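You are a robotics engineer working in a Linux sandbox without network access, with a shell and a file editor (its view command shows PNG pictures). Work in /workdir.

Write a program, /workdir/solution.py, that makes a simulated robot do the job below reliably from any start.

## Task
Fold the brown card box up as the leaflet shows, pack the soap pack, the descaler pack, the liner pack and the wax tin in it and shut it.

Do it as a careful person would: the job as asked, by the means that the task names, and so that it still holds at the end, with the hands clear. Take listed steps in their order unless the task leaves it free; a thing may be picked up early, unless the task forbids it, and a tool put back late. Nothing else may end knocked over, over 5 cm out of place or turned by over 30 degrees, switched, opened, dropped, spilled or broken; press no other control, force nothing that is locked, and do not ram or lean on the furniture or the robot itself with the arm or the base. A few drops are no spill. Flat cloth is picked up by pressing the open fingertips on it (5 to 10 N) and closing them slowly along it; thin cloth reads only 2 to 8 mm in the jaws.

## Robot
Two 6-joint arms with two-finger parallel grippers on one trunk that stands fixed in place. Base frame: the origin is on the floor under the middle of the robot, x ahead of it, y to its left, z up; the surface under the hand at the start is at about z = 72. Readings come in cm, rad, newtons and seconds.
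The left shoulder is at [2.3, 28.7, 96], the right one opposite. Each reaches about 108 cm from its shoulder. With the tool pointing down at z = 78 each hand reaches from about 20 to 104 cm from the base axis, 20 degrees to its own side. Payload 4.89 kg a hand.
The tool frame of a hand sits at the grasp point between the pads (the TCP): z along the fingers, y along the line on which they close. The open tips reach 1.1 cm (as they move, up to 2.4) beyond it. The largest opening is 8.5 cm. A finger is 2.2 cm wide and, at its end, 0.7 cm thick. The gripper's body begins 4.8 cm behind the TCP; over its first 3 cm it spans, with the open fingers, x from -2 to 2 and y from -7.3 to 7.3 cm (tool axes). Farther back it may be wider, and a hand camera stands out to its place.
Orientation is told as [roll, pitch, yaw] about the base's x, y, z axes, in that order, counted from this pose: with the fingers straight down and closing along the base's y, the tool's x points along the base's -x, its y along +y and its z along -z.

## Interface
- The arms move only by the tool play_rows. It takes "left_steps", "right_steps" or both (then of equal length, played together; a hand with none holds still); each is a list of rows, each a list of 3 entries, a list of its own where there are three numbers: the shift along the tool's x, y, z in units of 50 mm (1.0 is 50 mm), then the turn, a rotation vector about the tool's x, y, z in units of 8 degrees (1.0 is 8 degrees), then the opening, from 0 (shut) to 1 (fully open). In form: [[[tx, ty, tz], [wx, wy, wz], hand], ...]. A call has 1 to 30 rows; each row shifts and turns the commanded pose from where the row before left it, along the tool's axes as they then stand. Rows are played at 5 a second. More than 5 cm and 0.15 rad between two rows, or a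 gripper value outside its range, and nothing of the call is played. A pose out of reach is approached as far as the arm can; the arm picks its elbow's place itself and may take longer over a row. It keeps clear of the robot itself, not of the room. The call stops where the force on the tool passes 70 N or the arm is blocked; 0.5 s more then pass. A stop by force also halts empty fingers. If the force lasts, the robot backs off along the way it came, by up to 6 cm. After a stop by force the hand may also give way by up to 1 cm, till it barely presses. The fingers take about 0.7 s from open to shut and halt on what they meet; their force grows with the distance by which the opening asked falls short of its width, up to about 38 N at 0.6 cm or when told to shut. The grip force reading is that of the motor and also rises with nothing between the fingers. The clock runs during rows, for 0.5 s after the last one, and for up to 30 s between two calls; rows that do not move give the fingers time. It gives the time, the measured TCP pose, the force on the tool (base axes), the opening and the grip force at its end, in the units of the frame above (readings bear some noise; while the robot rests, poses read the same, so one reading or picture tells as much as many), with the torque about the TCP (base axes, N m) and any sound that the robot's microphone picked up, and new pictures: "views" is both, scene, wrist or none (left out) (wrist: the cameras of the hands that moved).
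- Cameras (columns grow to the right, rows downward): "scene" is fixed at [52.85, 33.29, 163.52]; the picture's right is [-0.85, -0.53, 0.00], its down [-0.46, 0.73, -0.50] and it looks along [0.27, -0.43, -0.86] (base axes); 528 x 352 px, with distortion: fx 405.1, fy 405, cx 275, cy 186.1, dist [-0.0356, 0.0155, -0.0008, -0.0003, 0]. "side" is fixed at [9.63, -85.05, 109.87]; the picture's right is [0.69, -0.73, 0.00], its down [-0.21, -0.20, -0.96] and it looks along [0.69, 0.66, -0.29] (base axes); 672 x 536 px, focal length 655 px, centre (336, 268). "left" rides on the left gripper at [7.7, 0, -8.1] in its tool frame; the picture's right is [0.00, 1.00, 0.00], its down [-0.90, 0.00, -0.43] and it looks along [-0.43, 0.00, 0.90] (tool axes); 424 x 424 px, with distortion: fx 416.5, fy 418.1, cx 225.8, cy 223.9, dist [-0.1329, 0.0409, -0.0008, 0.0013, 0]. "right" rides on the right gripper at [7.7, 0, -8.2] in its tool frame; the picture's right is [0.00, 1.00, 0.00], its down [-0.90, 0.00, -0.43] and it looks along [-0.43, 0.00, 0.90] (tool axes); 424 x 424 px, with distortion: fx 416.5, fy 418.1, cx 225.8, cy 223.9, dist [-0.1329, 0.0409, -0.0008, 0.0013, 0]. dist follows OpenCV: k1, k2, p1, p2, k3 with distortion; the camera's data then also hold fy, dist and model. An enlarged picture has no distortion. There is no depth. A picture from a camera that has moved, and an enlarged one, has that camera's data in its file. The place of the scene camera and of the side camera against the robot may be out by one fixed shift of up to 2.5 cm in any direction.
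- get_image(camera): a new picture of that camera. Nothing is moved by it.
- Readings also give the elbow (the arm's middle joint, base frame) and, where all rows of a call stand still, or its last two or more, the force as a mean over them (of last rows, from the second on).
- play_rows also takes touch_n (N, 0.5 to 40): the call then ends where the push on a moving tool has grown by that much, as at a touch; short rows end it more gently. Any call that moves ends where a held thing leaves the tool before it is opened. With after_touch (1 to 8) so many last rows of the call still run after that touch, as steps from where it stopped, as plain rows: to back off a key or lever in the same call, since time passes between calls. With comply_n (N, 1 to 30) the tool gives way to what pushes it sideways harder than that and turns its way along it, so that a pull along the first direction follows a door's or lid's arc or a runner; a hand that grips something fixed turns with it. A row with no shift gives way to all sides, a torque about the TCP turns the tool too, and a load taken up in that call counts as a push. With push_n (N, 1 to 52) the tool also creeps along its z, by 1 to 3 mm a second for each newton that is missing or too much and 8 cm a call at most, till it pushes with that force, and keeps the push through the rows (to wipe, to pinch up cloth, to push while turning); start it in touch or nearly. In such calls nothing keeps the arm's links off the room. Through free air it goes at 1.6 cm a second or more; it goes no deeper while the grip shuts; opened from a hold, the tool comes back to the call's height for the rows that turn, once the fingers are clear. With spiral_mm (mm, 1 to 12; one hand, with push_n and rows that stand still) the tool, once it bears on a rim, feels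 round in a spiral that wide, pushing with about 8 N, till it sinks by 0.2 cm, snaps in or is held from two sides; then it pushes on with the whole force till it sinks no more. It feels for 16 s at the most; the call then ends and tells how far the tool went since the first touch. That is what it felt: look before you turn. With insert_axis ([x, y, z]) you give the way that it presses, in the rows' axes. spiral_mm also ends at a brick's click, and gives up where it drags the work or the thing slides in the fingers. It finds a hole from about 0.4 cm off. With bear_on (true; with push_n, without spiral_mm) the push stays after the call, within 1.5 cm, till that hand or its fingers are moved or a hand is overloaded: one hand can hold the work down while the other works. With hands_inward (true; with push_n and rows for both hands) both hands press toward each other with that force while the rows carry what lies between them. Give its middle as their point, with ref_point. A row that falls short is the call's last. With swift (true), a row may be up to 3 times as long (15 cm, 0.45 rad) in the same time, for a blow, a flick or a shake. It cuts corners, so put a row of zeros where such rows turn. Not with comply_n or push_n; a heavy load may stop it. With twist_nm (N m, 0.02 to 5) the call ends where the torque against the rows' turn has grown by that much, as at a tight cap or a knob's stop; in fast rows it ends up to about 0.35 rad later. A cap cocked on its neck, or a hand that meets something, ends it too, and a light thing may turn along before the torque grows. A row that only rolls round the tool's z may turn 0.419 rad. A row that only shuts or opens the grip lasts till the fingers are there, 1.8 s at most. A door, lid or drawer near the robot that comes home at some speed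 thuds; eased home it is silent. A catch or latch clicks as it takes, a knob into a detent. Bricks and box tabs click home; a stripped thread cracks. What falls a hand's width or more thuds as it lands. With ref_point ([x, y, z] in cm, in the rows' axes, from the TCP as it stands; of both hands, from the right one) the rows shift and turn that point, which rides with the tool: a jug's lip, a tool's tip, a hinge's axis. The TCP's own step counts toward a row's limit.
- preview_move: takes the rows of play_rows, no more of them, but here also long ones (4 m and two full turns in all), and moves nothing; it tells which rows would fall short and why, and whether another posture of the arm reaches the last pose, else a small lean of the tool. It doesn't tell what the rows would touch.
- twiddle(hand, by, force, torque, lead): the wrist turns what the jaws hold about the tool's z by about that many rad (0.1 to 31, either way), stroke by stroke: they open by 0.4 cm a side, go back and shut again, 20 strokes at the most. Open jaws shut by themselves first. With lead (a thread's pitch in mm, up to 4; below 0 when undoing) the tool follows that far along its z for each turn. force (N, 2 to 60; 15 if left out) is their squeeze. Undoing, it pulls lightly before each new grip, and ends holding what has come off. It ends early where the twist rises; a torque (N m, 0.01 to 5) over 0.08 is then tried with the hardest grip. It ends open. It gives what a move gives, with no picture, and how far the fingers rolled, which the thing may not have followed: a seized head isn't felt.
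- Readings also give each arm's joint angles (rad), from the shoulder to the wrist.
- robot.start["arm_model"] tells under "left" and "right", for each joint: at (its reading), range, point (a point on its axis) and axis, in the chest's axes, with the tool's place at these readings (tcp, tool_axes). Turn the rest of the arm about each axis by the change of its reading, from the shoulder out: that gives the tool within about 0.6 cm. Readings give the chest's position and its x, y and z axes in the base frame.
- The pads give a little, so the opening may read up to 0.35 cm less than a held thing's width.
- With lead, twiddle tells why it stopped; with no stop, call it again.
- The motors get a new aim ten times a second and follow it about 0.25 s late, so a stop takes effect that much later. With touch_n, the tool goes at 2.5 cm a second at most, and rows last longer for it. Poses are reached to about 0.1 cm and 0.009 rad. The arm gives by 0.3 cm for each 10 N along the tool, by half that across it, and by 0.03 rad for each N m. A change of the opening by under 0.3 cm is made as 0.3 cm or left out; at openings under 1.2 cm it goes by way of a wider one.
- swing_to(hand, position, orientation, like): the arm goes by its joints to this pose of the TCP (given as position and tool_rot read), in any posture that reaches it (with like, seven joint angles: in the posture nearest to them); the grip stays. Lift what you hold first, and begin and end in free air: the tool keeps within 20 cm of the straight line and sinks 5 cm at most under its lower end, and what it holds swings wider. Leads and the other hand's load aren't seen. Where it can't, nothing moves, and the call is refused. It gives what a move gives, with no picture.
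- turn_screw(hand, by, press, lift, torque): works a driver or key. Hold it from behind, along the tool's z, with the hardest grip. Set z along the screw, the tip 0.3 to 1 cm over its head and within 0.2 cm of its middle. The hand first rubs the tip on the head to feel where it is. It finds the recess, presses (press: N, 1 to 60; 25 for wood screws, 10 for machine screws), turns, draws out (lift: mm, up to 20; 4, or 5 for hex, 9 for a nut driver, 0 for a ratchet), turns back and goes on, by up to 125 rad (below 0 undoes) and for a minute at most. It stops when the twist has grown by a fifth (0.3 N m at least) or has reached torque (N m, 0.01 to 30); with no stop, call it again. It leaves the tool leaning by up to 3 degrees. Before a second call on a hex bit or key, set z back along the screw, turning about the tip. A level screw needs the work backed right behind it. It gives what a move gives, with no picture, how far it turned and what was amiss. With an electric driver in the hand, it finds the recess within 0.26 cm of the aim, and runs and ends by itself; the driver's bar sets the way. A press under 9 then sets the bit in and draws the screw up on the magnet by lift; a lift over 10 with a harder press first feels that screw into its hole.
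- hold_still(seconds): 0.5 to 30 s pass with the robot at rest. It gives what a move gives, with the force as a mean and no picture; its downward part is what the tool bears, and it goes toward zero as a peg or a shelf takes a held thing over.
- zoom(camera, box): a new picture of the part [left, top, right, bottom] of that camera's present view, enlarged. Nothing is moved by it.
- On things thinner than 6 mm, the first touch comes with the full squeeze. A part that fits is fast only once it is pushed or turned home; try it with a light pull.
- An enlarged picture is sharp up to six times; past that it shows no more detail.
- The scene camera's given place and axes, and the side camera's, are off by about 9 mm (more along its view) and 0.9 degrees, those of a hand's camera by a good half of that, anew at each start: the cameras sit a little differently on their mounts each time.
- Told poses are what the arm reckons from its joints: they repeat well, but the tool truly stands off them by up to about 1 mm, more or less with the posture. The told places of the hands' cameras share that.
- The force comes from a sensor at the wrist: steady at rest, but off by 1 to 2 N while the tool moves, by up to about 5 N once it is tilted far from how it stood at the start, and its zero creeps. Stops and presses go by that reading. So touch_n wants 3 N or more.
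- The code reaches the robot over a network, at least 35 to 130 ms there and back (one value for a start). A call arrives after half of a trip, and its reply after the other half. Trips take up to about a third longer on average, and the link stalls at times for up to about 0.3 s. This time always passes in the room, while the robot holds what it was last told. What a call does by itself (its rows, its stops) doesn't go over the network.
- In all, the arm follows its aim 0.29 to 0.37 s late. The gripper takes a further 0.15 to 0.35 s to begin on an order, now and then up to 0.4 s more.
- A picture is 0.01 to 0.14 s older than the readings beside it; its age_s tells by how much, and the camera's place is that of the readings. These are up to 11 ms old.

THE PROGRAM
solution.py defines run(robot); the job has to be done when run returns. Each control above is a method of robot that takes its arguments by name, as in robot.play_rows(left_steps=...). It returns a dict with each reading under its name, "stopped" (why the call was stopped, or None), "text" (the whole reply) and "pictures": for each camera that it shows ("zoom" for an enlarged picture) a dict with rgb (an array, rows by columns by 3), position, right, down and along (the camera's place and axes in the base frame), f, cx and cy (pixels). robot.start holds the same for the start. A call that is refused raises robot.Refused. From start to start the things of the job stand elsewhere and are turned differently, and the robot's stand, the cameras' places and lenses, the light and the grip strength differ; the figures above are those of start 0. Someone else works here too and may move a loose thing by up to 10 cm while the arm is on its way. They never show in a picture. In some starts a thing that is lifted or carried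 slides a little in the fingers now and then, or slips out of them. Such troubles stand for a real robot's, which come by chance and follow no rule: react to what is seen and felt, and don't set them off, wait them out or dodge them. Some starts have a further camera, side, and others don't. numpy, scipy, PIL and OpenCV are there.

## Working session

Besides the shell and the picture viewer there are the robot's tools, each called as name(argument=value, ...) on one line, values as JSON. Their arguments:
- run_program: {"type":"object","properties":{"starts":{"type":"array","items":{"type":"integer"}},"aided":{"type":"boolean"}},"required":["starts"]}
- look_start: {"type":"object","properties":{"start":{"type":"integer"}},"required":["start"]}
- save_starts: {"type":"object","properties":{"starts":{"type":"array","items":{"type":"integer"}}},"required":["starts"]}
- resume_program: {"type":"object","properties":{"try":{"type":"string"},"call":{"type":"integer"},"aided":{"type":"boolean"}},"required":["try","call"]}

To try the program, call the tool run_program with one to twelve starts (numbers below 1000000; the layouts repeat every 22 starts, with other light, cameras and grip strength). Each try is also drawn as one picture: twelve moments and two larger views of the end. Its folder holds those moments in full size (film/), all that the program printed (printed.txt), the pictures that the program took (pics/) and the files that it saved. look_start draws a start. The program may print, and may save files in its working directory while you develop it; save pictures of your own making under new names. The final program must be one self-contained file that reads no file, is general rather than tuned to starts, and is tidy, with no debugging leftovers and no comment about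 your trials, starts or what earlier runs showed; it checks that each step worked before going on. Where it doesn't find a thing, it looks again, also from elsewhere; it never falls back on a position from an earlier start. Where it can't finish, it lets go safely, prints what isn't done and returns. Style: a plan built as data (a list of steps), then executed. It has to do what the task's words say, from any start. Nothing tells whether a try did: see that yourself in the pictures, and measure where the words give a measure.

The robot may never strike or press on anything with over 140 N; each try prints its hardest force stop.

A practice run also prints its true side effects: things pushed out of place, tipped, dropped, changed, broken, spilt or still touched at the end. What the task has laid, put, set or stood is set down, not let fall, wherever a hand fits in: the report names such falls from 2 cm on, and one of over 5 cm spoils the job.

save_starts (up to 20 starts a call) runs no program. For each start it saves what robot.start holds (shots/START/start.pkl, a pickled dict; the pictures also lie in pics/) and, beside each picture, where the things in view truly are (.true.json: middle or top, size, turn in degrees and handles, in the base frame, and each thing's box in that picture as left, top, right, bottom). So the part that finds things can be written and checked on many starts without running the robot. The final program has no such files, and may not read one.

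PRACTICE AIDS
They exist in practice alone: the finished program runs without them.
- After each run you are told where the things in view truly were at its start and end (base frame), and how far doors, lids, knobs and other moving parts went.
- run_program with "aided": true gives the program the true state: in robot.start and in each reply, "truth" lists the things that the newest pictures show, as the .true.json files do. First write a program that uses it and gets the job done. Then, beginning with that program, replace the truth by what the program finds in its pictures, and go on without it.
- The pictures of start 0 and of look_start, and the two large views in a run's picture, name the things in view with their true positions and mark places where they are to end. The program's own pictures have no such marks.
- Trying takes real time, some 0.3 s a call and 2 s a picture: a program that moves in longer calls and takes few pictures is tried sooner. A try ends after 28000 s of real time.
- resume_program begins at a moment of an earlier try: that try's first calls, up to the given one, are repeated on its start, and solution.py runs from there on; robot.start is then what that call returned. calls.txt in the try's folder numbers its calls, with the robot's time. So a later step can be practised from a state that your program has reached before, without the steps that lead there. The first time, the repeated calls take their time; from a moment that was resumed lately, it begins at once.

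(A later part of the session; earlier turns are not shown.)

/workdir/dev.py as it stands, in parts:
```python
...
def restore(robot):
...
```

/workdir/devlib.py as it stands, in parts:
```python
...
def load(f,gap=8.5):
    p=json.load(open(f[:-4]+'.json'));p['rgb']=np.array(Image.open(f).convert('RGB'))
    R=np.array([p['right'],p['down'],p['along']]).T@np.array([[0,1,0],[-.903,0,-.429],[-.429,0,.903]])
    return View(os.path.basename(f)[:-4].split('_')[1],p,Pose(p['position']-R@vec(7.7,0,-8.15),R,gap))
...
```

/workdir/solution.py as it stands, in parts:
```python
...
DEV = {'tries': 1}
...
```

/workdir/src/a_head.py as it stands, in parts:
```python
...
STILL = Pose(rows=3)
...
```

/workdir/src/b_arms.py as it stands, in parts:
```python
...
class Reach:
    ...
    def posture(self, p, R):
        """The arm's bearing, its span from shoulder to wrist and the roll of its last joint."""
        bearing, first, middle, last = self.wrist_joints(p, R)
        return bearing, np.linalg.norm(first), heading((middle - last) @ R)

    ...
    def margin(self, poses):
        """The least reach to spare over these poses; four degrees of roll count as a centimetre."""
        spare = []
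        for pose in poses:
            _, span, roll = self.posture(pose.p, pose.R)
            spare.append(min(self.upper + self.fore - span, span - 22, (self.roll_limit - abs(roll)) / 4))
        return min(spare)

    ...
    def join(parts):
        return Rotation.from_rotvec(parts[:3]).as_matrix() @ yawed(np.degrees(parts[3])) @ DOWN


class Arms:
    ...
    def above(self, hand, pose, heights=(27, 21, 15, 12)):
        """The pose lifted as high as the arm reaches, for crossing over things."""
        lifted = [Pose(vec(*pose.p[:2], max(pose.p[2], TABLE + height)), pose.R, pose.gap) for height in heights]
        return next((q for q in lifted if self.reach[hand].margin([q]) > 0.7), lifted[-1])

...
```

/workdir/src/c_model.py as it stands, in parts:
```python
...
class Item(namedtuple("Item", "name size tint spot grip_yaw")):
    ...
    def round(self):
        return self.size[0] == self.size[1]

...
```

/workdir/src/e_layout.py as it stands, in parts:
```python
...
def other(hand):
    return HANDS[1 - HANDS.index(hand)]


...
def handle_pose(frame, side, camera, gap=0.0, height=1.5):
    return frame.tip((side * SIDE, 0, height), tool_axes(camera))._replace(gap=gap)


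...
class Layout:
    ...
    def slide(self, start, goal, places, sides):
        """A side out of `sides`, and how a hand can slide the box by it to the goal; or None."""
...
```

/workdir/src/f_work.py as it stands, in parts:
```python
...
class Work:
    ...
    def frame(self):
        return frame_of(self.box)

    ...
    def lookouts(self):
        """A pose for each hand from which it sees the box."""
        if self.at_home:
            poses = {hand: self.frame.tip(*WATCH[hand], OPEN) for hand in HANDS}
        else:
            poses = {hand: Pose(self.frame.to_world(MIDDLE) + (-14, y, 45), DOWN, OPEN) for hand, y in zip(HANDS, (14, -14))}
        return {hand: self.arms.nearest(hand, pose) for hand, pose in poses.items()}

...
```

run_program(starts=[5,2], aided=true)

```text
start 5: the program ran to its end; ended at 70 s after 33 calls; force stops 0; side effects: none; picture: runs/044_start5/film.png
truly, at the start (base frame, cm): brown card box middle [74.7, -9.5, 72.1], turned 164.0 degrees; soap pack middle [77.5, 20.5, 73.0], turned -8.0 degrees; brown card box inside top [74.7, -9.6, 72.3], turned 164.0 degrees; descaler pack middle [76.7, 40.3, 72.9], turned 112.0 degrees; liner pack middle [92.8, 26.4, 73.0], turned -61.0 degrees; wax tin middle [63.1, 17.7, 72.9], turned -90.0 degrees; brown card box right side middle [64.0, -6.5, 72.1], turned to 0.0 degrees (shut 90.0, open 0.0); brown card box right back ear middle [61.1, -16.9, 72.1], turned to 0.0 degrees (shut 90.0, open 0.0); brown card box right front ear middle [67.0, 4.1, 72.1], turned to -0.0 degrees (shut 90.0, open 0.0); lift rod middle [73.5, 54.7, 82.8], turned -90.0 degrees; brown card box back wall middle [71.8, -20.0, 72.1], turned to -0.0 degrees (shut 90.0, open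 0.0); brown card box right lid wing middle [59.2, -27.5, 72.1], turned to 0.0 degrees (shut 90.0, open 0.0); yellow tray middle [54.6, 57.0, 73.4], turned -90.0 degrees; brown card box front wall middle [77.7, 1.0, 72.1], turned to -0.0 degrees (shut 90.0, open 0.0); brown card box wall top middle [78.4, 3.7, 72.1], turned to -0.0 degrees (shut 90.0, open 0.0); brown card box lid middle [69.0, -29.9, 72.1], turned to 0.0 degrees (shut 90.0, open 0.0)
truly, at the end (base frame, cm): brown card box middle [74.9, -9.5, 72.2], turned 165.0 degrees; soap pack middle [77.5, 20.5, 73.0], turned -8.0 degrees; brown card box inside top [74.9, -9.6, 72.3], turned 165.0 degrees; descaler pack middle [76.7, 40.3, 72.9], turned 112.0 degrees; liner pack middle [92.8, 26.4, 73.0], turned -61.0 degrees; wax tin middle [63.1, 17.7, 72.9], turned -90.0 degrees; brown card box right side middle [65.3, -6.8, 74.2], turned to 57.9 degrees (shut 90.0, open 0.0); brown card box right back ear middle [62.4, -17.3, 74.2], turned to 0.0 degrees (shut 90.0, open 0.0); brown card box back wall middle [72.0, -20.0, 72.2], turned to 0.0 degrees (shut 90.0, open 0.0); brown card box right front ear middle [68.2, 3.8, 74.2], turned to 0.0 degrees (shut 90.0, open 0.0); brown card box right lid wing middle [59.5, -27.6, 72.1], turned to -0.0 degrees (shut 90.0, open 0.0); brown card box front wall middle [77.8, 1.0, 72.2], turned to 0.0 degrees (shut 90.0, open 0.0); brown card box lid middle [69.3, -29.9, 72.1], turned to -0.0 degrees (shut 90.0, open 0.0); brown card box left side middle [85.6, -12.4, 72.2], turned to 0.0 degrees (shut 90.0, open 0.0); brown card box wall top middle [78.5, 3.7, 72.2], turned to -0.0 degrees (shut 90.0, open 0.0); brown card box left back ear middle [82.7, -22.8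, 72.2], turned to 0.0 degrees (shut 90.0, open 0.0)
truly, parts that move: brown card box right side turns from 90 (shut) to 0 (open) degrees: 0 at the start, 0 to 113.1 on the way, 57.9 at the end; brown card box right back ear turns from 90 (shut) to 0 (open) degrees: 0 at the start, 0 to 0 on the way, 0 at the end; brown card box right front ear turns from 90 (shut) to 0 (open) degrees: -0 at the start, -0 to -0 on the way, 0 at the end; brown card box back wall turns from 90 (shut) to 0 (open) degrees: -0 at the start, -0 to -0 on the way, 0 at the end; brown card box right lid wing turns from 90 (shut) to 0 (open) degrees: 0 at the start, 0 to 0 on the way, -0 at the end; brown card box front wall turns from 90 (shut) to 0 (open) degrees: -0 at the start, -0 to -0 on the way, 0 at the end; brown card box wall top turns from 90 (shut) to 0 (open) degrees: -0 at the start, -0 to -0 on the way, -0 at the end; brown card box lid turns from 90 (shut) to 0 (open) degrees: 0 at the start, 0 to 0 on the way, -0 at the end
[0] find the box and the four th
  [18] survey err=(0.06,-0.08,0.4)
  home [ 55.4 -10. ] edge 39.7 wax  err=[0.2 0.  0. ] at [ 18.6 -23.1   0.9] desc err=[0.1 0.  0.3] at [ 11.6 -48.6   0.9] soap err=[0.1 0.1 0.3] at [  5.5 -29.7   1. ] line err=[ 0.3 -0.1  0.1] at [ -7.7 -39.5   1. ]
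[18] bring the box to where both 
  [32] seen err=(0.04,-0.03,-0.3) rs=58/55
bring the box to where both hands reach it: right hand out of reach, approached as far as the arm can
GAVE UP
end 33 calls 231 s sim 69.4

start 2: the program ran to its end; ended at 436 s after 162 calls; force stops 0; side effects: none; picture: runs/044_start2/film.png
truly, at the start (base frame, cm): brown card box middle [74.9, -24.9, 72.1], turned 8.0 degrees; soap pack middle [97.0, 12.1, 73.0], turned 79.0 degrees; brown card box inside top [74.9, -24.8, 72.3], turned 8.0 degrees; descaler pack middle [80.9, 14.4, 72.9], turned 138.0 degrees; liner pack middle [97.4, -10.2, 73.0], turned -82.0 degrees; wax tin middle [91.6, 2.2, 72.9], turned -103.0 degrees; brown card box lid flap middle [70.8, 5.9, 72.1], turned to 0.0 degrees (shut 90.0, open 0.0); brown card box left lid wing middle [62.1, -4.9, 72.1], turned to 0.0 degrees (shut 90.0, open 0.0); lift rod middle [83.4, 34.7, 82.8], turned -90.0 degrees; brown card box lid middle [72.1, -3.9, 72.1], turned to 0.0 degrees (shut 90.0, open 0.0); brown card box left side middle [63.9, -26.4, 72.1], turned to 0.0 degrees (shut 90.0, open 0.0); brown card box left front ear middle [65.4, -37.3, 72.1], turned to -0.0 degrees (shut 90.0, open 0.0); yellow tray middle [64.6, 37.0, 73.4], turned -90.0 degrees; brown card box front wall middle [76.4, -35.7, 72.1], turned to -0.0 degrees (shut 90.0, open 0.0); brown card box wall top middle [76.8, -38.5, 72.1], turned to -0.0 degrees (shut 90.0, open 0.0); brown card box inner wall middle [77.1, -41.2, 72.1], turned to 0.0 degrees (shut 90.0, open 0.0)
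truly, at the end (base frame, cm): brown card box middle [67.3, -11.9, 72.1], turned 180.0 degrees; soap pack middle [97.0, 12.1, 73.0], turned 79.0 degrees; brown card box inside top [67.3, -12.1, 72.3], turned 180.0 degrees; descaler pack middle [80.9, 14.4, 72.9], turned 138.0 degrees; liner pack middle [97.4, -10.2, 73.0], turned -82.0 degrees; wax tin middle [56.8, 17.2, 72.9], turned -130.0 degrees; brown card box inner wall middle [67.3, -2.8, 77.3], turned to 75.7 degrees (shut 90.0, open 0.0); brown card box wall top middle [67.4, -0.5, 76.3], turned to 37.7 degrees (shut 90.0, open 0.0); brown card box right front ear middle [61.3, -3.5, 74.9], turned to 83.1 degrees (shut 90.0, open 0.0); brown card box left front ear middle [73.4, -3.5, 74.9], turned to 82.5 degrees (shut 90.0, open 0.0); brown card box front wall middle [67.3, -2.0, 74.1], turned to 51.5 degrees (shut 90.0, open 0.0); brown card box lid flap middle [67.0, -43.0, 72.2], turned to 0.0 degrees (shut 90.0, open 0.0); brown card box right side middle [58.4, -11.9, 74.6], turned to 84.6 degrees (shut 90.0, open 0.0); brown card box lid middle [67.1, -33.1, 72.1], turned to 0.0 degrees (shut 90.0, open 0.0); brown card box left side middle [76.2, -12.0, 74.6], turned to 83.9 degrees (shut 90.0, open 0.0); brown card box right lid wing middle [57.0, -33.4, 72.2], turned to 0.0 degrees (shut 90.0, open 0.0)
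truly, parts that move: brown card box lid flap turns from 90 (shut) to 0 (open) degrees: 0 at the start, 0 to 0 on the way, 0 at the end; brown card box left lid wing turns from 90 (shut) to 0 (open) degrees: 0 at the start, 0 to 0 on the way, 0 at the end; brown card box lid turns from 90 (shut) to 0 (open) degrees: 0 at the start, 0 to 0.1 on the way, 0 at the end; brown card box left side turns from 90 (shut) to 0 (open) degrees: 0 at the start, 0 to 158.6 on the way, 83.9 at the end; brown card box left front ear turns from 90 (shut) to 0 (open) degrees: -0 at the start, -70.1 to 140.8 on the way, 82.5 at the end; brown card box front wall turns from 90 (shut) to 0 (open) degrees: -0 at the start, -0.1 to 91 on the way, 51.5 at the end; brown card box wall top turns from 90 (shut) to 0 (open) degrees: -0 at the start, -0 to 70.8 on the way, 37.7 at the end; brown card box inner wall turns from 90 (shut) to 0 (open) degrees: 0 at the start, 0 to 146.9 on the way, 75.7 at the end
[0] find the box and the four th
  [18] survey err=(0.10,-0.00,-0.4)
  home [ 65.4 -12. ] edge 49.7 wax  err=[ 0.2 -0.   0. ] at [20.  24.7  0.9] desc err=[ 0.1 -0.1  0.2] at [11.  38.2  0.9] soap err=[ 0.1 -0.  -0.5] at [26.7 33.8  1. ] line err=[ 0.2 -0.1  0.1] at [24.1 11.6  1. ]
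[18] bring the box to where both 
  [22] located wax  err=[0.2 0.  0. ] at [18.9 30.5  0.9]
  [27] take wax  err=[ 0.2 -0.   0. ] at [18.9 30.6  4. ] left tilt 0 w 5.4
  [33] located wax  err=[ 0.1 -0.1  0. ] at [-12.5  44.1   0.9]
  [49] seen err=(0.06,-0.00,0.4) rs=59/59
  [70] seen err=(0.02,-0.01,-0.0)
[70] raise the right side
  [82] seen err=(-0.05,0.06,0.0) rs=84/83 rbe=-36/-37 rfe=-35/-36
[82] raise the left side
  [96] seen err=(0.01,-0.02,0.1) ls=83/82 lbe=-33/-35 lfe=-33/-33
[96] turn the back ears in
  [108] seen err=(-0.03,-0.02,0.2) rbe=75/77 lbe=75/90
[108] turn the front ears in
  [120] seen err=(-0.04,-0.01,0.2) rs=80/79 rbe=75/86 rfe=75/83 ls=79/78 lfe=76/85
[120] crease the inner wall
  [134] seen err=(-0.09,0.03,0.6) iw=77/81
[134] raise the front wall and loc
  [162] seen err=(-0.06,-0.01,-0.0) fw=52/51 wt=38/41 iw=76/61 rs=85/84 rbe=75/91 rfe=83/90 ls=84/82 lfe=82/90
raise the front wall and lock it over the ears: the tabs have not clicked into their slots
GAVE UP
end 162 calls 1854 s sim 435.8
```

```bash
cd /workdir; ls -la --time-style=full-iso runs/044_start5 runs/044_start2 | head -50; tail -12 runs/044_start5/log.txt | cut -c1-250; grep -n "==" runs/044_start2/log.txt
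```

```text
runs/044_start2:
total 1848
drwxr-xr-x  4 agent agent    4096 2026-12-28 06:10:49.236668672 +0000 .
drwxr-xr-x 49 agent agent    4096 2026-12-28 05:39:12.212599337 +0000 ..
-rw-r--r--  1 agent agent    3405 1970-01-01 00:00:00.000000000 +0000 calls.txt
drwxr-xr-x  2 agent agent    4096 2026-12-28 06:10:49.164668669 +0000 film
-rw-r--r--  1 agent agent 1402567 1970-01-01 00:00:00.000000000 +0000 film.png
-rw-r--r--  1 agent agent   14942 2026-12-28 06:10:06.084489835 +0000 log.txt
drwxr-xr-x  2 agent agent    4096 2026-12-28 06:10:05.397304606 +0000 pics
-rw-r--r--  1 agent agent    1316 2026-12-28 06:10:06.085076095 +0000 printed.txt
-rw-r--r--  1 agent agent   75698 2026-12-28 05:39:11.133068449 +0000 solution.py
-rw-r--r--  1 agent agent    5744 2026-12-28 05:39:12.229625804 +0000 state_0.pkl
-rw-r--r--  1 agent agent   41874 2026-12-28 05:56:17.009639342 +0000 state_108.pkl
-rw-r--r--  1 agent agent   41847 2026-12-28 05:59:29.546745576 +0000 state_120.pkl
-rw-r--r--  1 agent agent   41887 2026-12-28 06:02:29.114522863 +0000 state_134.pkl
-rw-r--r--  1 agent agent   41913 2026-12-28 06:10:06.085076095 +0000 state_162.pkl
-rw-r--r--  1 agent agent   41331 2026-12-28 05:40:20.529108183 +0000 state_18.pkl
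-rw-r--r--  1 agent agent   41851 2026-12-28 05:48:21.496344475 +0000 state_70.pkl
-rw-r--r--  1 agent agent   41817 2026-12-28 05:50:34.377516645 +0000 state_82.pkl
-rw-r--r--  1 agent agent   41874 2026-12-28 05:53:42.925687316 +0000 state_96.pkl

runs/044_start5:
total 1520
drwxr-xr-x  4 agent agent    4096 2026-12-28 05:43:40.112609129 +0000 .
drwxr-xr-x 49 agent agent    4096 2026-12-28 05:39:12.212599337 +0000 ..
-rw-r--r--  1 agent agent     642 1970-01-01 00:00:00.000000000 +0000 calls.txt
drwxr-xr-x  2 agent agent    4096 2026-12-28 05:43:40.052609126 +0000 film
-rw-r--r--  1 agent agent 1349747 1970-01-01 00:00:00.000000000 +0000 film.png
-rw-r--r--  1 agent agent    2763 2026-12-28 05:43:04.292607819 +0000 log.txt
drwxr-xr-x  2 agent agent    4096 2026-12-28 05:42:55.462579528 +0000 pics
-rw-r--r--  1 agent agent     501 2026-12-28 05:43:04.295659352 +0000 printed.txt
-rw-r--r--  1 agent agent   75698 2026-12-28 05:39:12.216567235 +0000 solution.py
-rw-r--r--  1 agent agent    5728 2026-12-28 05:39:13.300072060 +0000 state_0.pkl
-rw-r--r--  1 agent agent   41459 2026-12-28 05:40:15.107850576 +0000 state_18.pkl
-rw-r--r--  1 agent agent   41475 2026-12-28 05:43:04.295659352 +0000 state_33.pkl
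25 t=46 8rows |l [-4.09 -0.01  0.55] F[-2  2 37] g=0.0/26 |r [13.9  -0.01 -0.02] F[20  3 10] g=0.0/27  
26 t=50 14rows |l [-4.24 -0.06  0.54] F[ 5  1 39] g=0.0/25 |r [10.85  0.02  4.4 ] F[10  2 11] g=0.0/27 rs=66 
27 t=52 8rows |l [-4.25 -0.05  0.54] F[ 6  1 39] g=0.0/25 |r [14.91  0.07  0.96] F[0 0 0] g=0.0/28 rs=30 
28 t=57 21rows |l [-4.29 -0.07  0.56] F[ 4  1 39] g=0.0/25 |r [7.76 0.02 3.86] F[ 4  0 -1] g=0.0/28 rs=113 
29 t=60 9rows |l [-4.3  -0.07  0.56] F[ 3  1 38] g=0.0/25 |r [13.68  0.02  9.96] F[0 0 0] g=0.0/27 rs=58 
30 t=66 21rows  
31 image {'camera': 'left'}
32 image {'camera': 'right'}
   fit box 0.98 {'x': 0.11, 'y': 0.06, 'yaw': 0.48}
   fit box 0.95 {'x': 0.07, 'y': -0.01, 'yaw': -0.13, 'rs': -1.72}
  [32] seen err=(0.04,-0.03,-0.3) rs=58/55
33 t=69 23rows  
1:== find the box and the four things
35:== bring the box to where both hands reach it
104:== raise the right side
121:== raise the left side
140:== turn the back ears in
157:== turn the front ears in
174:== crease the inner wall
193:== raise the front wall and lock it over the ears
```

```bash
cd /workdir; cat runs/044_start2/log.txt | grep -v image | cut -c1-230 | sed -n '18,400p'
```

```text
   fit liner pack 0.15 {'x': 0.04, 'y': -0.01, 'yaw': 0.29}
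   fit liner pack 0.94 {'x': -0.86, 'y': -0.1, 'yaw': 0.02}
   fit liner pack 0.24 {'x': -0.87, 'y': -0.41, 'yaw': 1.68}
   fit liner pack 0.08 {'x': -0.59, 'y': -0.62, 'yaw': 0.84}
  [18] survey err=(0.10,-0.00,-0.4)
  home [ 65.4 -12. ] edge 49.7 wax  err=[ 0.2 -0.   0. ] at [20.  24.7  0.9] desc err=[ 0.1 -0.1  0.2] at [11.  38.2  0.9] soap err=[ 0.1 -0.  -0.5] at [26.7 33.8  1. ] line err=[ 0.2 -0.1  0.1] at [24.1 11.6  1. ]
== bring the box to where both hands reach it
19 t=36 26rows |l [20.07 24.71  5.46] F[0 0 0] g=7.66/0  
   fit wax tin 0.06 {'x': -0.78, 'y': 0.41}
21 t=40 16rows  
   fit wax tin 0.88 {'x': 0.08, 'y': 0.03}
  [22] located wax  err=[0.2 0.  0. ] at [18.9 30.5  0.9]
23 t=43 12rows |l [18.96 30.57  5.27] F[0 0 0] g=7.66/0  
   fit wax tin 0.73 {'x': 0.06, 'y': 0.04}
25 t=46 9rows |l [19.06 30.61  1.26] F[1 0 0] g=7.66/0  
26 t=50 10rows |l [19.06 30.6   0.71] F[0 0 1] g=5.35/17  
27 t=51 1rows |l [19.08 30.58  3.73] F[0 0 0] g=5.35/17  
  [27] take wax  err=[ 0.2 -0.   0. ] at [18.9 30.6  4. ] left tilt 0 w 5.4
28 t=55 16rows |l [-12.39  43.97   3.7 ] F[0 0 0] g=5.35/17  
   fit wax tin 1.00 {'x': -0.0, 'y': -0.04, 'z': -0.05}
30 t=58 10rows |l [-12.33  44.04   0.66] F[0 0 0] g=5.35/16  ["stopped in row 10 (left hand): the force on the tool changed by as much as was asked; the commanded pose now lies on the row's line, as far along as the tool got"]
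31 t=61 11rows |l [-12.32  44.05   7.77] F[0 0 0] g=6.04/0  
32 t=65 13rows  
   fit wax tin 0.95 {'x': 0.15, 'y': -0.07}
  [33] located wax  err=[ 0.1 -0.1  0. ] at [-12.5  44.1   0.9]
34 t=72 30rows |l [-4.08 -0.14  1.81] F[ 1 -2 -1] g=0.0/24  
35 t=73 3rows |l [-4.09 -0.13  1.81] F[ 1 -2 -1] g=0.0/24  
   fit box 0.95 {'x': 0.09, 'y': -0.25, 'yaw': 0.0}
37 t=76 11rows |l [-4.05 -0.06  0.56] F[-7  4 30] g=0.0/23  
38 t=78 5rows |l [-4.04 -0.07  0.57] F[-9  6 40] g=0.0/23  
39 t=82 11rows |l [-4.01 -0.08  0.57] F[-9  5 40] g=0.0/23 |r [15.22 -0.07  1.03] F[1 0 0] g=0.0/24  
40 t=83 3rows |l [-4.01 -0.08  0.57] F[-8  5 40] g=0.0/23 |r [15.06 -0.11  0.03] F[ 0 -1  2] g=0.0/24  
41 t=86 8rows |l [-4.   -0.08  0.57] F[-17   7  42] g=0.0/24 |r [13.92 -0.09  0.03] F[20  1 -1] g=0.0/25  
42 t=89 14rows |l [-3.99 -0.08  0.57] F[-7  4 39] g=0.0/23 |r [11.03 -0.06  4.48] F[ 8 -1  9] g=0.0/25 rs=67 
43 t=92 8rows |l [-3.99 -0.09  0.57] F[-6  4 40] g=0.0/23 |r [14.96 -0.05  0.98] F[-1  0  0] g=0.0/25 rs=31 
44 t=97 21rows |l [-3.97 -0.09  0.57] F[-6  3 40] g=0.0/23 |r [ 7.83 -0.04  3.97] F[ 3  0 -1] g=0.0/24 rs=115 
45 t=99 9rows |l [-3.97 -0.09  0.57] F[-6  3 39] g=0.0/23 |r [13.67 -0.04  9.99] F[-1 -1 -1] g=0.0/25 rs=59 
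46 t=107 30rows  
47 t=109 8rows  
   fit box 0.99 {'x': 0.05, 'y': -0.0, 'yaw': -0.24}
   fit box 0.97 {'x': 0.01, 'y': 0.0, 'yaw': 0.02, 'rs': -1.23}
  [49] seen err=(0.06,-0.00,0.4) rs=59/59
50 t=115 20rows |r [ 8.49 -0.08  8.08] F[1 0 0] g=7.99/0  
   fit box 0.99 {'x': 0.03, 'y': 0.02, 'yaw': 0.0}
52 t=118 12rows |r [ 8.49 -0.07  8.09] F[0 0 0] g=7.99/0  
53 t=121 11rows |r [ 8.39 -0.03  2.68] F[0 0 0] g=7.99/0  
54 t=126 13rows |r [ 8.34 -0.    1.9 ] F[-1  0  3] g=0.26/35 rs=90 
55 t=133 30rows |r [-2.88 16.3   1.89] F[ 1 -1  8] g=0.33/35  
56 t=138 23rows |r [-16.08  15.24   1.85] F[1 2 8] g=0.33/35  
57 t=142 9rows |r [-16.27  15.2    9.37] F[0 0 0] g=7.03/0 rs=59 
58 t=149 30rows  
59 t=150 1rows  
61 t=154 18rows  
63 t=159 18rows  
65 t=165 24rows  
67 t=169 18rows  
69 t=174 18rows  
   fit box 0.71 {'x': 1.15, 'y': 0.15, 'yaw': -1.17}
   fit box 0.98 {'x': 0.07, 'y': 0.04, 'yaw': 0.16, 'rs': -2.46}
  [70] seen err=(0.02,-0.01,-0.0)
== raise the right side
71 t=181 30rows |l [-4.1  -2.99  2.11] F[-1  1 -1] g=0.0/23  
72 t=183 3rows |l [-4.1  -2.99  2.13] F[-1  1 -1] g=0.0/23  
   fit box 0.90 {'x': -0.02, 'y': -0.04, 'yaw': -0.01}
74 t=186 11rows |l [-4.13 -2.99  0.85] F[10 -6 38] g=0.0/30  
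75 t=187 4rows |l [-4.13 -2.99  0.86] F[11 -6 42] g=0.0/30  
76 t=193 19rows |l [-4.15 -2.98  0.85] F[ 9 -5 43] g=0.0/30 |r [15.09 -2.95  0.98] F[0 0 0] g=0.0/32  
77 t=200 30rows |l [-4.18 -2.97  0.85] F[ 7 -4 42] g=0.0/30 |r [ 5.22 -2.95  1.65] F[13  2 20] g=0.0/32 rbe=-67 rfe=-67 rs=158 
78 t=201 1rows |l [-4.18 -2.97  0.85] F[ 7 -4 42] g=0.0/30 |r [ 5.17 -2.96  1.59] F[ 6  1 12] g=0.0/33 rbe=-74 rfe=-74 rs=160 
79 t=204 11rows |l [-4.19 -2.96  0.85] F[ 7 -4 43] g=0.0/30 |r [12.56 -3.   11.96] F[ 0  0 -1] g=0.0/33 rbe=-36 rfe=-35 rs=84 
80 t=209 20rows  
   fit box 0.89 {'x': 0.03, 'y': -0.03, 'yaw': 0.04}
   fit box 0.96 {'x': -0.0, 'y': -0.0, 'yaw': 0.01, 'rs': -0.93, 'rbe': -1.08, 'rfe': -0.29}
  [82] seen err=(-0.05,0.06,0.0) rs=84/83 rbe=-36/-37 rfe=-35/-36
== raise the left side
83 t=214 14rows |l [ 4.05 -3.12  2.07] F[ 0  2 -1] g=0.0/21  
   fit box 0.88 {'x': -0.01, 'y': -0.03, 'yaw': 0.02}
85 t=217 11rows |l [ 3.96 -3.06  0.87] F[13 -8 43] g=0.0/30  
86 t=222 19rows |l [ 3.93 -3.04  0.87] F[11 -7 43] g=0.0/30 |r [-15.22  -2.85   1.02] F[0 1 0] g=0.0/32  
87 t=224 4rows |l [ 3.92 -3.03  0.87] F[11 -6 42] g=0.0/30 |r [-14.99  -3.     0.02] F[0 0 3] g=0.0/32  
88 t=226 8rows |l [ 3.9  -3.03  0.86] F[23 -9 46] g=0.0/30 |r [-14.    -2.97   0.15] F[-21  -2   0] g=0.0/32 ls=2 
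89 t=230 14rows |l [ 3.9  -3.02  0.86] F[11 -7 42] g=0.0/30 |r [-10.98  -2.97   4.57] F[-8  0 10] g=0.0/32 ls=69 
90 t=232 8rows |l [ 3.89 -3.02  0.86] F[11 -6 42] g=0.0/30 |r [-14.88  -2.99   1.  ] F[0 0 1] g=0.0/32 ls=32 
91 t=239 30rows |l [ 3.87 -3.    0.86] F[10 -6 41] g=0.0/30 |r [-5.56 -3.01  2.19] F[-4  2 22] g=0.0/32 lbe=-41 lfe=-41 ls=151 
92 t=240 1rows |l [ 3.87 -3.    0.86] F[10 -6 41] g=0.0/30 |r [-5.32 -3.02  1.73] F[ 0  1 14] g=0.0/32 lbe=-70 lfe=-70 ls=159 
93 t=243 11rows |l [ 3.86 -3.    0.86] F[10 -6 41] g=0.0/30 |r [-12.59  -3.03  12.05] F[0 0 0] g=0.0/32 lbe=-33 lfe=-33 ls=83 
94 t=249 20rows  
   fit box 0.84 {'x': 0.08, 'y': -0.07, 'yaw': 0.1}
   fit box 0.95 {'x': -0.02, 'y': 0.0, 'yaw': 0.01, 'rs': -0.02, 'rbe': 0.11, 'rfe': -0.11, 'ls': -2.43, 'lbe': 1.31, 'lfe': 2.74}
  [96] seen err=(0.01,-0.02,0.1) ls=83/82 lbe=-33/-35 lfe=-33/-33
== turn the back ears in
97 t=253 14rows |l [ 0.02 -2.98  1.91] F[-1  1 -1] g=0.0/32  
   fit box 0.87 {'x': -0.01, 'y': -0.01, 'yaw': 0.02}
99 t=256 9rows |l [-0.02 -2.98  0.75] F[ 7 -2 22] g=0.0/30  
100 t=260 17rows |l [-0.02 -2.98  0.75] F[ 7 -2 22] g=0.0/30 |r [12.61  8.38  2.22] F[-1  0  0] g=0.0/29  
101 t=264 18rows |l [-0.03 -2.98  0.75] F[ 7 -2 22] g=0.0/30 |r [5.01 5.47 2.19] F[0 0 0] g=0.0/28 rbe=142 rs=82 
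102 t=267 10rows |l [-0.04 -2.98  0.75] F[ 7 -2 22] g=0.0/29 |r [ 5.46 11.01 12.01] F[ 1 -1 -1] g=0.0/28 rbe=75 
103 t=271 18rows |l [-0.06 -2.97  0.75] F[ 6 -2 22] g=0.0/30 |r [-12.55   8.49   2.28] F[ 1 -1 -1] g=0.0/28  
104 t=276 18rows |l [-0.06 -2.97  0.75] F[ 6 -2 22] g=0.0/30 |r [-5.09  5.42  2.2 ] F[1 1 0] g=0.0/28 lbe=143 ls=82 
105 t=279 10rows |l [-0.07 -2.97  0.76] F[ 6 -2 21] g=0.0/30 |r [-5.44 10.97 11.99] F[0 0 0] g=0.0/28 lbe=75 
106 t=283 17rows  
   fit box 0.92 {'x': 0.06, 'y': -0.01, 'yaw': 0.04}
   fit box 0.95 {'x': -0.01, 'y': 0.01, 'yaw': 0.02, 'rs': -2.0, 'rbe': 2.05, 'rfe': -0.17, 'ls': -1.55, 'lbe': 14.58, 'lfe': 0.02}
  [108] seen err=(-0.03,-0.02,0.2) rbe=75/77 lbe=75/90
== turn the front ears in
109 t=287 15rows |r [-0.09 11.06  1.89] F[-1  0  0] g=0.0/28  
   fit box 0.89 {'x': 0.03, 'y': 0.05, 'yaw': 0.01}
111 t=290 9rows |r [-0.09 11.07  0.69] F[ 4  0 22] g=0.0/30  
112 t=294 15rows |l [12.6  -8.44  2.2 ] F[0 0 0] g=0.0/32 |r [-0.1  11.07  0.69] F[ 4  0 22] g=0.0/30  
113 t=298 18rows |l [ 5.13 -5.48  2.23] F[ 0 -1  1] g=0.0/32 |r [-0.1  11.07  0.69] F[ 4  0 22] g=0.0/30 rfe=144 
114 t=301 10rows |l [  5.42 -11.03  12.  ] F[ 0 -1  0] g=0.0/32 |r [-0.1  11.07  0.69] F[ 4  0 23] g=0.0/30 rfe=75 rs=80 
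115 t=305 18rows |l [-12.5   -8.39   2.23] F[0 0 0] g=0.0/32 |r [-0.1  11.07  0.69] F[ 4  0 22] g=0.0/30  
116 t=310 18rows |l [-5.05 -5.46  2.18] F[ 0 -1  1] g=0.0/32 |r [-0.1  11.06  0.68] F[ 4  0 22] g=0.0/30 lfe=141 
117 t=313 10rows |l [ -5.48 -10.98  12.04] F[0 0 0] g=0.0/32 |r [-0.1  11.06  0.68] F[ 4  0 22] g=0.0/29 lfe=76 ls=79 
118 t=318 16rows  
   fit box 0.97 {'x': -0.01, 'y': 0.0, 'yaw': -0.02}
   fit box 0.99 {'x': -0.0, 'y': 0.0, 'yaw': 0.0, 'rs': -2.21, 'rbe': 8.56, 'rfe': 7.71, 'ls': -2.18, 'lbe': 0.97, 'lfe': 9.92}
  [120] seen err=(-0.04,-0.01,0.2) rs=80/79 rbe=75/86 rfe=75/83 ls=79/78 lfe=76/85
== crease the inner wall
121 t=323 16rows |r [-0.09  5.01  1.94] F[0 0 1] g=0.0/33  
   fit box 0.90 {'x': 0.02, 'y': 0.02, 'yaw': 0.04}
123 t=326 11rows |r [-0.14  5.04  0.72] F[11 -2 45] g=0.0/30  
124 t=332 22rows |l [  0.01 -20.31   1.09] F[0 0 1] g=0.0/32 |r [-0.23  5.07  0.69] F[ 8 -2 45] g=0.0/30  
125 t=333 3rows |l [ -0.01 -20.04   0.04] F[1 0 3] g=0.0/32 |r [-0.25  5.08  0.69] F[ 8 -2 47] g=0.0/30  
126 t=336 8rows |l [ -0.04 -19.04   0.05] F[  3 -18   4] g=0.0/32 |r [-0.27  5.07  0.68] F[ 9 10 45] g=0.0/30  
127 t=338 7rows |l [ -0.06 -19.     0.05] F[  1 -20   4] g=0.0/32 |r [-0.31  5.09  0.68] F[ 8 10 44] g=0.0/30  
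128 t=342 14rows |l [ -0.08 -16.07   4.44] F[ 2 -9 13] g=0.0/31 |r [-0.35  5.16  0.7 ] F[ 5  0 44] g=0.0/29 iw=61 wt=7 
129 t=344 8rows |l [ -0.06 -20.08   1.03] F[0 0 0] g=0.0/32 |r [-0.37  5.16  0.7 ] F[ 5  0 45] g=0.0/30 iw=28 wt=0 
130 t=350 24rows |l [ -0.03 -11.19   1.81] F[ 0 -3  2] g=0.0/32 |r [-0.41  5.21  0.7 ] F[ 4  1 44] g=0.0/30 fw=2 iw=147 lfe=80 rfe=80 wt=10 
131 t=352 8rows |l [  0.05 -17.14   9.05] F[0 0 0] g=0.0/32 |r [-0.41  5.19  0.69] F[ 4  1 45] g=0.0/30 fw=3 iw=77 lfe=76 rfe=75 wt=1 
132 t=358 23rows  
   fit box 0.96 {'x': 0.18, 'y': -0.21, 'yaw': 0.38}
   fit box 0.98 {'x': -0.02, 'y': 0.06, 'yaw': 0.05, 'iw': 1.52, 'rs': 0.36, 'rbe': 2.11, 'rfe': 1.87, 'ls': -0.57, 'lbe': -3.66, 'lfe': 1.09}
  [134] seen err=(-0.09,0.03,0.6) iw=77/81
== raise the front wall and lock it over the ears
135 t=363 16rows |r [-0.1   5.09  1.97] F[-1  0  1] g=0.0/32  
   fit box 0.86 {'x': 0.03, 'y': 0.0, 'yaw': 0.11}
137 t=366 11rows |r [-0.12  5.09  0.69] F[13  0 46] g=0.0/30  
138 t=373 26rows |l [ -0.12 -12.9    3.55] F[0 2 0] g=8.51/0 |r [-0.24  5.1   0.68] F[10  0 45] g=0.0/30  
139 t=379 28rows |l [-0.02 -5.78  6.61] F[ 0 -4 -2] g=8.51/0 |r [-0.45  5.42  0.69] F[ 6  7 44] g=0.0/30 fw=86 lfe=88 ls=76 rfe=88 rs=76 wt=0 
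140 t=382 11rows |l [-0.01 -6.92  5.1 ] F[ 0 -2  1] g=4.55/1 |r [-0.47  5.41  0.69] F[ 5  7 44] g=0.0/30 fw=88 iw=76 
141 t=385 12rows |l [-0.08 -6.53  4.6 ] F[ 5 -3 26] g=3.89/7 |r [-0.49  5.4   0.69] F[ 3  6 43] g=0.0/30 fw=91 iw=95 lfe=93 ls=80 rfe=93 rs=80 wt=5 
142 t=389 11rows |l [-0.09 -6.95  3.56] F[ 4  1 23] g=2.61/11 |r [-0.5   5.4   0.69] F[ 3  6 43] g=0.0/30 fw=90 iw=115 lfe=90 ls=84 rfe=90 rs=84 wt=18 
143 t=393 11rows |l [-0.1  -7.65  2.57] F[ 1  7 15] g=1.19/14 |r [-0.47  5.36  0.68] F[ 4  5 43] g=0.0/30 fw=90 iw=123 ls=87 rs=87 wt=48 
144 t=396 9rows |l [-0.1  -7.79  2.44] F[-2  2 10] g=0.92/40 |r [-0.47  5.35  0.68] F[ 4  5 43] g=0.0/30 iw=121 wt=58 
145 t=400 12rows |l [ 2.94 -7.89  1.27] F[-2  2  2] g=1.45/2 |r [-0.48  5.3   0.69] F[ 4  4 43] g=0.0/30 wt=54 
146 t=404 16rows |l [ 2.97 -8.06  1.13] F[ 0 -1  0] g=1.45/2 |r [-4.11 -7.17  6.65] F[ 0  0 -1] g=0.0/32 iw=121 wt=52 
147 t=406 9rows |l [ 2.97 -8.07  1.13] F[ 0 -1  0] g=1.45/2 |r [-4.07 -7.28  5.59] F[ 3  1 11] g=0.0/32  
148 t=409 8rows |l [ 2.95 -8.15  1.13] F[ 0 -4  0] g=0.92/40 |r [-4.1  -7.18  5.53] F[ 2  3 11] g=0.0/33 wt=58 
149 t=411 4rows |l [ 2.93 -8.15  1.12] F[-1 -4  1] g=0.92/40 |r [-4.12 -7.19  5.51] F[ 3  5 16] g=0.0/32  
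150 t=412 4rows |l [ 2.92 -8.15  1.12] F[-1 -4  1] g=0.92/39 |r [-4.12 -7.17  5.49] F[ 3  4 20] g=0.0/32  
151 t=414 4rows |l [ 2.92 -8.16  1.12] F[-2 -5  1] g=0.92/40 |r [-4.15 -7.19  5.48] F[ 5  6 25] g=0.0/32  
152 t=415 4rows |l [ 2.91 -8.17  1.12] F[-3 -5  0] g=0.92/40 |r [-4.17 -7.21  5.47] F[ 6  5 31] g=0.0/32  
153 t=417 4rows |l [ 2.91 -8.17  1.11] F[-3 -5  0] g=0.92/40 |r [-4.17 -7.21  5.45] F[ 5  6 35] g=0.0/30 iw=117 wt=63 
154 t=419 4rows |l [ 2.9  -8.18  1.11] F[-3 -5  0] g=0.92/40 |r [-4.19 -7.22  5.43] F[ 8  6 40] g=0.0/30 iw=116 wt=64 
155 t=420 4rows |l [ 2.9  -8.18  1.1 ] F[-4 -5  0] g=0.92/40 |r [-4.2  -7.22  5.4 ] F[ 9  6 46] g=0.0/30 iw=114 wt=66 
156 t=422 4rows |l [ 2.9  -8.18  1.09] F[-4 -5  0] g=0.92/40 |r [-4.21 -7.22  5.37] F[ 9  7 51] g=0.0/31 iw=112 wt=68 
157 t=423 4rows |l [ 2.89 -8.19  1.08] F[-4 -5  0] g=0.92/39 |r [-4.22 -7.21  5.34] F[11  7 55] g=0.0/30 iw=110 wt=71 
158 t=426 8rows |l [ 2.96 -8.06  1.14] F[ 0 -2  0] g=0.92/40 |r [-3.98  5.02 12.27] F[-1 -1  0] g=0.0/32  
159 t=431 12rows |l [ 3.37 -8.04 12.78] F[ 1 -1  0] g=7.0/0 |r [-3.98  4.98 12.26] F[ 0 -1  0] g=0.0/33 fw=52 iw=76 lfe=82 ls=84 rfe=83 rs=85 wt=38 
160 t=436 22rows  
   fit box 0.56 {'x': 0.27, 'y': 0.16, 'yaw': 0.54}
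   fit box 1.00 {'x': 0.07, 'y': -0.0, 'yaw': -0.17, 'fw': 2.88, 'wt': -6.97, 'iw': -35.47, 'rs': 4.43, 'rbe': 3.02, 'rfe': 0.05, 'ls': 5.22, 'lbe': 3.77, 'lfe': -0.05}
  [162] seen err=(-0.06,-0.01,-0.0) fw=52/51 wt=38/41 iw=76/61 rs=85/84 rbe=75/91 rfe=83/90 ls=84/82 lfe=82/90
```

```bash
cd /workdir; for d in runs/043_*; do echo $d; ls -la --time-style=full-iso $d/pics | awk '{print $7}' | sort | sed -n '2p;3p;$p'; ls -ld --time-style=full-iso $d/film $d/truth.json $d/solution.py| awk '{print $7,$9}'; done; cat runs/044_start2/calls.txt | sed -n '18,70p' | tr '\n' ';'; ls --time-style=full-iso -l runs/044_start2/pics/*.png | awk '{print substr($7,1,8),$9}' | sed 's/runs.*pics.//' | tr '\n' ';'
```

```text
runs/043_start14
00:00:00.000000000
00:00:00.000000000
05:13:25.460542805
05:13:25.440542804 runs/043_start14/film
05:11:49.762620342 runs/043_start14/solution.py
05:13:13.404542364 runs/043_start14/truth.json
runs/043_start17
00:00:00.000000000
00:00:00.000000000
05:13:24.700542777
05:13:24.684542776 runs/043_start17/film
05:11:47.340539218 runs/043_start17/solution.py
05:13:11.196223289 runs/043_start17/truth.json
runs/043_start2
00:00:00.000000000
00:00:00.000000000
05:13:31.240543016
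05:13:31.216543015 runs/043_start2/film
05:11:47.755545102 runs/043_start2/solution.py
05:13:18.420200808 runs/043_start2/truth.json
runs/043_start7
00:00:00.000000000
00:00:00.000000000
05:13:26.248542833
05:13:26.200542832 runs/043_start7/film
05:11:47.587505792 runs/043_start7/solution.py
05:13:13.533360629 runs/043_start7/truth.json
18 27.2 s get_image;19 35.5 s play_rows;20 35.6 s get_image;21 39.6 s play_rows;22 39.8 s get_image;23 43.2 s play_rows;24 43.3 s get_image;25 46.0 s play_rows;26 49.7 s play_rows;27 50.7 s play_rows;28 54.9 s play_rows;29 55.0 s get_image;30 58.0 s play_rows;31 61.3 s play_rows;32 64.7 s play_rows;33 64.8 s get_image;34 71.7 s play_rows;35 73.1 s play_rows;36 73.2 s get_image;37 76.2 s play_rows;38 78.0 s play_rows;39 81.9 s play_rows;40 83.3 s play_rows;41 85.7 s play_rows;42 89.3 s play_rows;43 91.7 s play_rows;44 96.7 s play_rows;45 99.2 s play_rows;46 107.0 s play_rows;47 109.3 s play_rows;48 109.5 s get_image;49 109.6 s get_image;50 114.9 s play_rows;51 115.0 s get_image;52 118.2 s play_rows;53 121.2 s play_rows;54 126.2 s play_rows;55 133.0 s play_rows;56 138.4 s play_rows;57 142.2 s play_rows;58 149.0 s play_rows;59 150.0 s play_rows;60 150.1 s get_image;61 154.5 s play_rows;62 154.6 s get_image;63 159.0 s play_rows;64 159.2 s get_image;65 164.8 s play_rows;66 164.9 s get_image;67 169.3 s play_rows;68 169.4 s get_image;69 173.8 s play_rows;70 173.9 s get_image;00:00:00 000_left.png;00:00:00 000_right.png;00:00:00 000_scene.png;00:00:00 000_side.png;00:00:00 002_left.png;00:00:00 003_right.png;00:00:00 006_left.png;00:00:00 007_right.png;00:00:00 009_left.png;00:00:00 010_right.png;00:00:00 013_left.png;00:00:00 014_right.png;00:00:00 017_right.png;00:00:00 019_right.png;00:00:00 022_right.png;00:00:00 025_left.png;00:00:00 027_left.png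;00:00:00 030_left.png;00:00:00 037_left.png;00:00:00 042_left.png;00:00:00 046_right.png;00:00:00 063_left.png;00:00:00 064_right.png;00:00:00 067_left.png;00:00:00 080_right.png;00:00:00 082_right.png;00:00:00 085_right.png;00:00:00 087_left.png;00:00:00 090_left.png;00:00:00 092_left.png;00:00:00 096_right.png;00:00:00 106_left.png;00:00:00 107_right.png;00:00:00 109_right.png;00:00:00 123_left.png;00:00:00 124_right.png;00:00:00 126_right.png;00:00:00 137_left.png;00:00:00 138_right.png;00:00:00 140_left.png;00:00:00 151_left.png;00:00:00 152_right.png;00:00:00 154_left.png;00:00:00 167_left.png;00:00:00 168_right.png;00:00:00 170_left.png;00:00:00 199_left.png;00:00:00 200_right.png;
```

View /workdir/runs/044_start2/film.png

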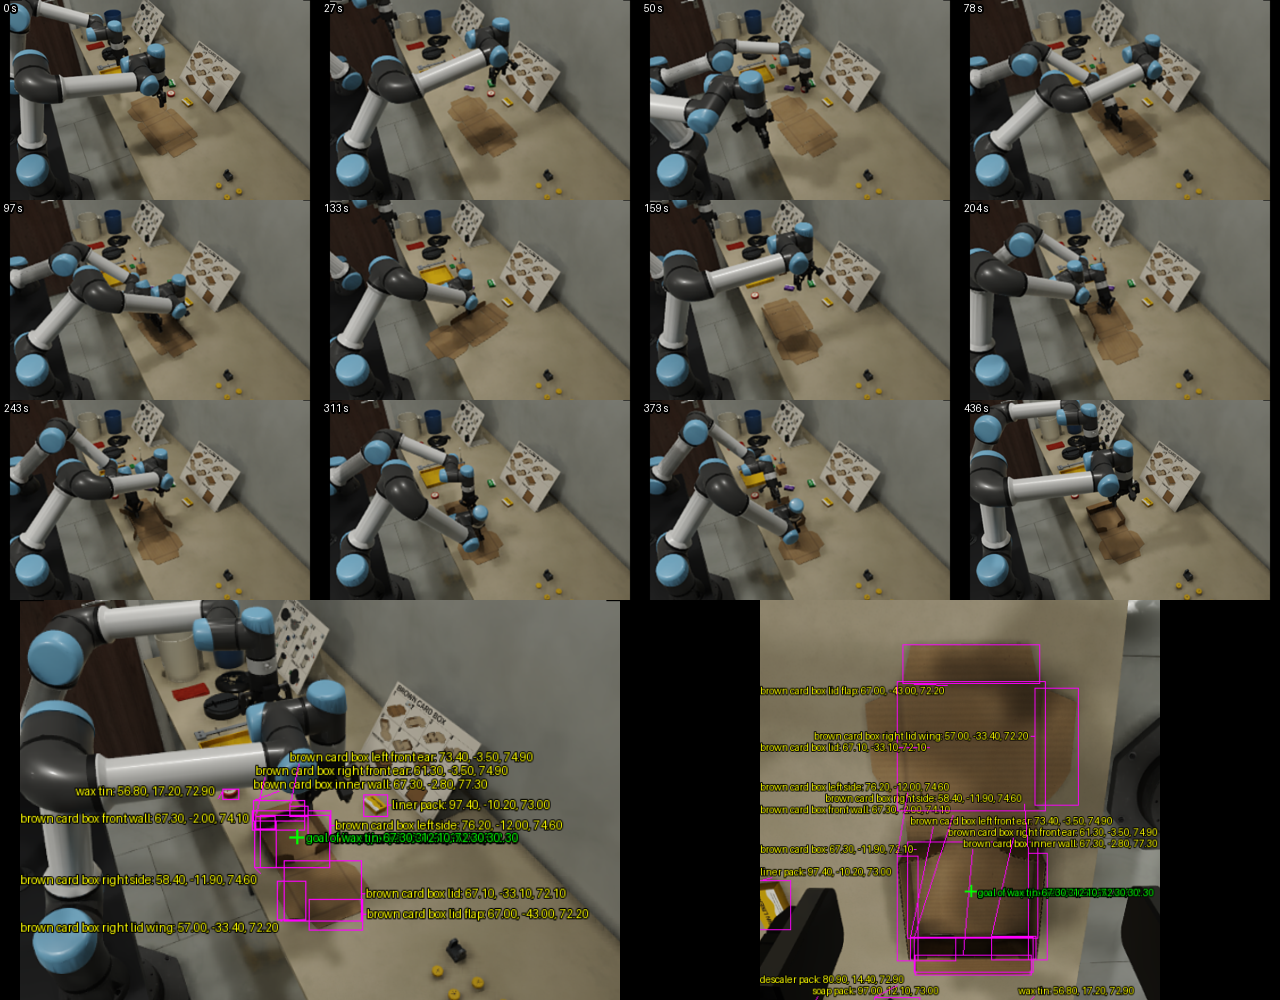

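```bash
cd /workdir; tail -3 runs/044_start5/calls.txt; cat > offline.py <<'EOF'
import sys,glob,pickle,base64,os
src=''.join(open(f).read() for f in sorted(glob.glob('/workdir/src/*.py')))
exec(src); DEV={}; exec(open('/workdir/dev.py').read())
def log(*a): pass
class Rb: start=pickle.load(open('/workdir/shots/0/start.pkl','rb'))
def state(f):
    DEV['state']=base64.b64encode(open(f,'rb').read()); w,i=restore(Rb()); W[0]=w; return w
EOF
python3 - <<'EOF'
from offline import *
w=state('runs/044_start5/state_33.pkl')
print(w.frame.origin,w.frame.yaw,w.home.origin)
side,sl=w.layout.slide(w.frame,w.home,w.loose,[1]);print(side,sl.hand,sl.camera,len(sl.path))
w.arms.aim=w.lookouts()
for h,q in w.arms.aim.items(): print(h,q.p,w.arms.reach[h].margin([q]))
t={sl.hand:handle_pose(w.frame,side,sl.camera,8,7),other(sl.hand):w.lookouts()[other(sl.hand)]}
a=w.arms
rows=a.rows({hand: [a.above(hand, a.aim[hand]), a.above(hand, target), target, STILL] for hand,target in t.items()},4)
for h in rows:
    print(h)
    for q in rows[h]: print(q.p,np.round(a.reach[h].posture(q.p,q.R)),round(a.reach[h].margin([q]),1))
EOF
```

```text
31 65.7 s get_image
32 65.8 s get_image
33 69.4 s play_rows
[74.94 -9.53 72.  ] 164.6987175750393 [ 55.4 -10.   72. ]
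1 right (0, -1) 14
left [ 59.09  -2.28 117.  ] 8.318267826294118
right [ 59.09 -30.28 117.  ] 19.544259770836256
right
[ 59.09 -30.28 117.  ] [-2. 62.  2.] 19.5
[ 59.09 -30.28 117.  ] [-2. 62.  2.] 19.5
[ 59.65 -28.64 115.71] [-0. 62. -7.] 19.8
[ 60.2  -27.   114.43] [  2.  62. -17.] 20.0
[ 60.75 -25.36 113.14] [  3.  62. -26.] 20.1
[ 61.31 -23.72 111.86] [  5.  62. -35.] 20.2
[ 61.86 -22.08 110.57] [  7.  62. -44.] 20.2
[ 62.41 -20.44 109.29] [  8.  62. -53.] 20.1
[ 62.97 -18.8  108.  ] [ 10.  62. -62.] 20.0
[ 63.52 -17.16 106.71] [ 11.  62. -71.] 19.7
[ 64.07 -15.52 105.43] [ 12.  62. -80.] 19.5
[ 64.63 -13.88 104.14] [ 14.  63. -89.] 19.1
[ 65.18 -12.24 102.86] [ 15.  63. -98.] 18.7
[ 65.73 -10.59 101.57] [  16.   64. -107.] 17.1
[ 66.29  -8.95 100.29] [  17.   64. -115.] 14.9
[66.84 -7.31 99.  ] [  19.   65. -124.] 12.8
[66.84 -7.31 95.48] [  19.   63. -124.] 12.8
[66.84 -7.31 91.96] [  19.   62. -124.] 12.8
[66.84 -7.31 88.44] [  19.   61. -124.] 12.8
[66.84 -7.31 84.92] [  19.   60. -124.] 12.8
[66.84 -7.31 81.4 ] [  19.   60. -124.] 12.8
[66.84 -7.31 81.4 ] [  19.   60. -124.] 12.8
[66.84 -7.31 81.4 ] [  19.   60. -124.] 12.8
[66.84 -7.31 81.4 ] [  19.   60. -124.] 12.8
left
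[ 59.09  -2.28 117.  ] [-29.  73.  29.] 8.3
[ 59.09  -2.28 117.  ] [-29.  73.  29.] 8.3
[ 59.09  -2.28 117.  ] [-29.  73.  29.] 8.3
[ 59.09  -2.28 117.  ] [-29.  73.  29.] 8.3
[ 59.09  -2.28 117.  ] [-29.  73.  29.] 8.3
[ 59.09  -2.28 117.  ] [-29.  73.  29.] 8.3
[ 59.09  -2.28 117.  ] [-29.  73.  29.] 8.3
[ 59.09  -2.28 117.  ] [-29.  73.  29.] 8.3
[ 59.09  -2.28 117.  ] [-29.  73.  29.] 8.3
[ 59.09  -2.28 117.  ] [-29.  73.  29.] 8.3
[ 59.09  -2.28 117.  ] [-29.  73.  29.] 8.3
[ 59.09  -2.28 117.  ] [-29.  73.  29.] 8.3
[ 59.09  -2.28 117.  ] [-29.  73.  29.] 8.3
[ 59.09  -2.28 117.  ] [-29.  73.  29.] 8.3
[ 59.09  -2.28 117.  ] [-29.  73.  29.] 8.3
[ 59.09  -2.28 117.  ] [-29.  73.  29.] 8.3
[ 59.09  -2.28 117.  ] [-29.  73.  29.] 8.3
[ 59.09  -2.28 117.  ] [-29.  73.  29.] 8.3
[ 59.09  -2.28 117.  ] [-29.  73.  29.] 8.3
[ 59.09  -2.28 117.  ] [-29.  73.  29.] 8.3
[ 59.09  -2.28 117.  ] [-29.  73.  29.] 8.3
[ 59.09  -2.28 117.  ] [-29.  73.  29.] 8.3
[ 59.09  -2.28 117.  ] [-29.  73.  29.] 8.3
[ 59.09  -2.28 117.  ] [-29.  73.  29.] 8.3
```

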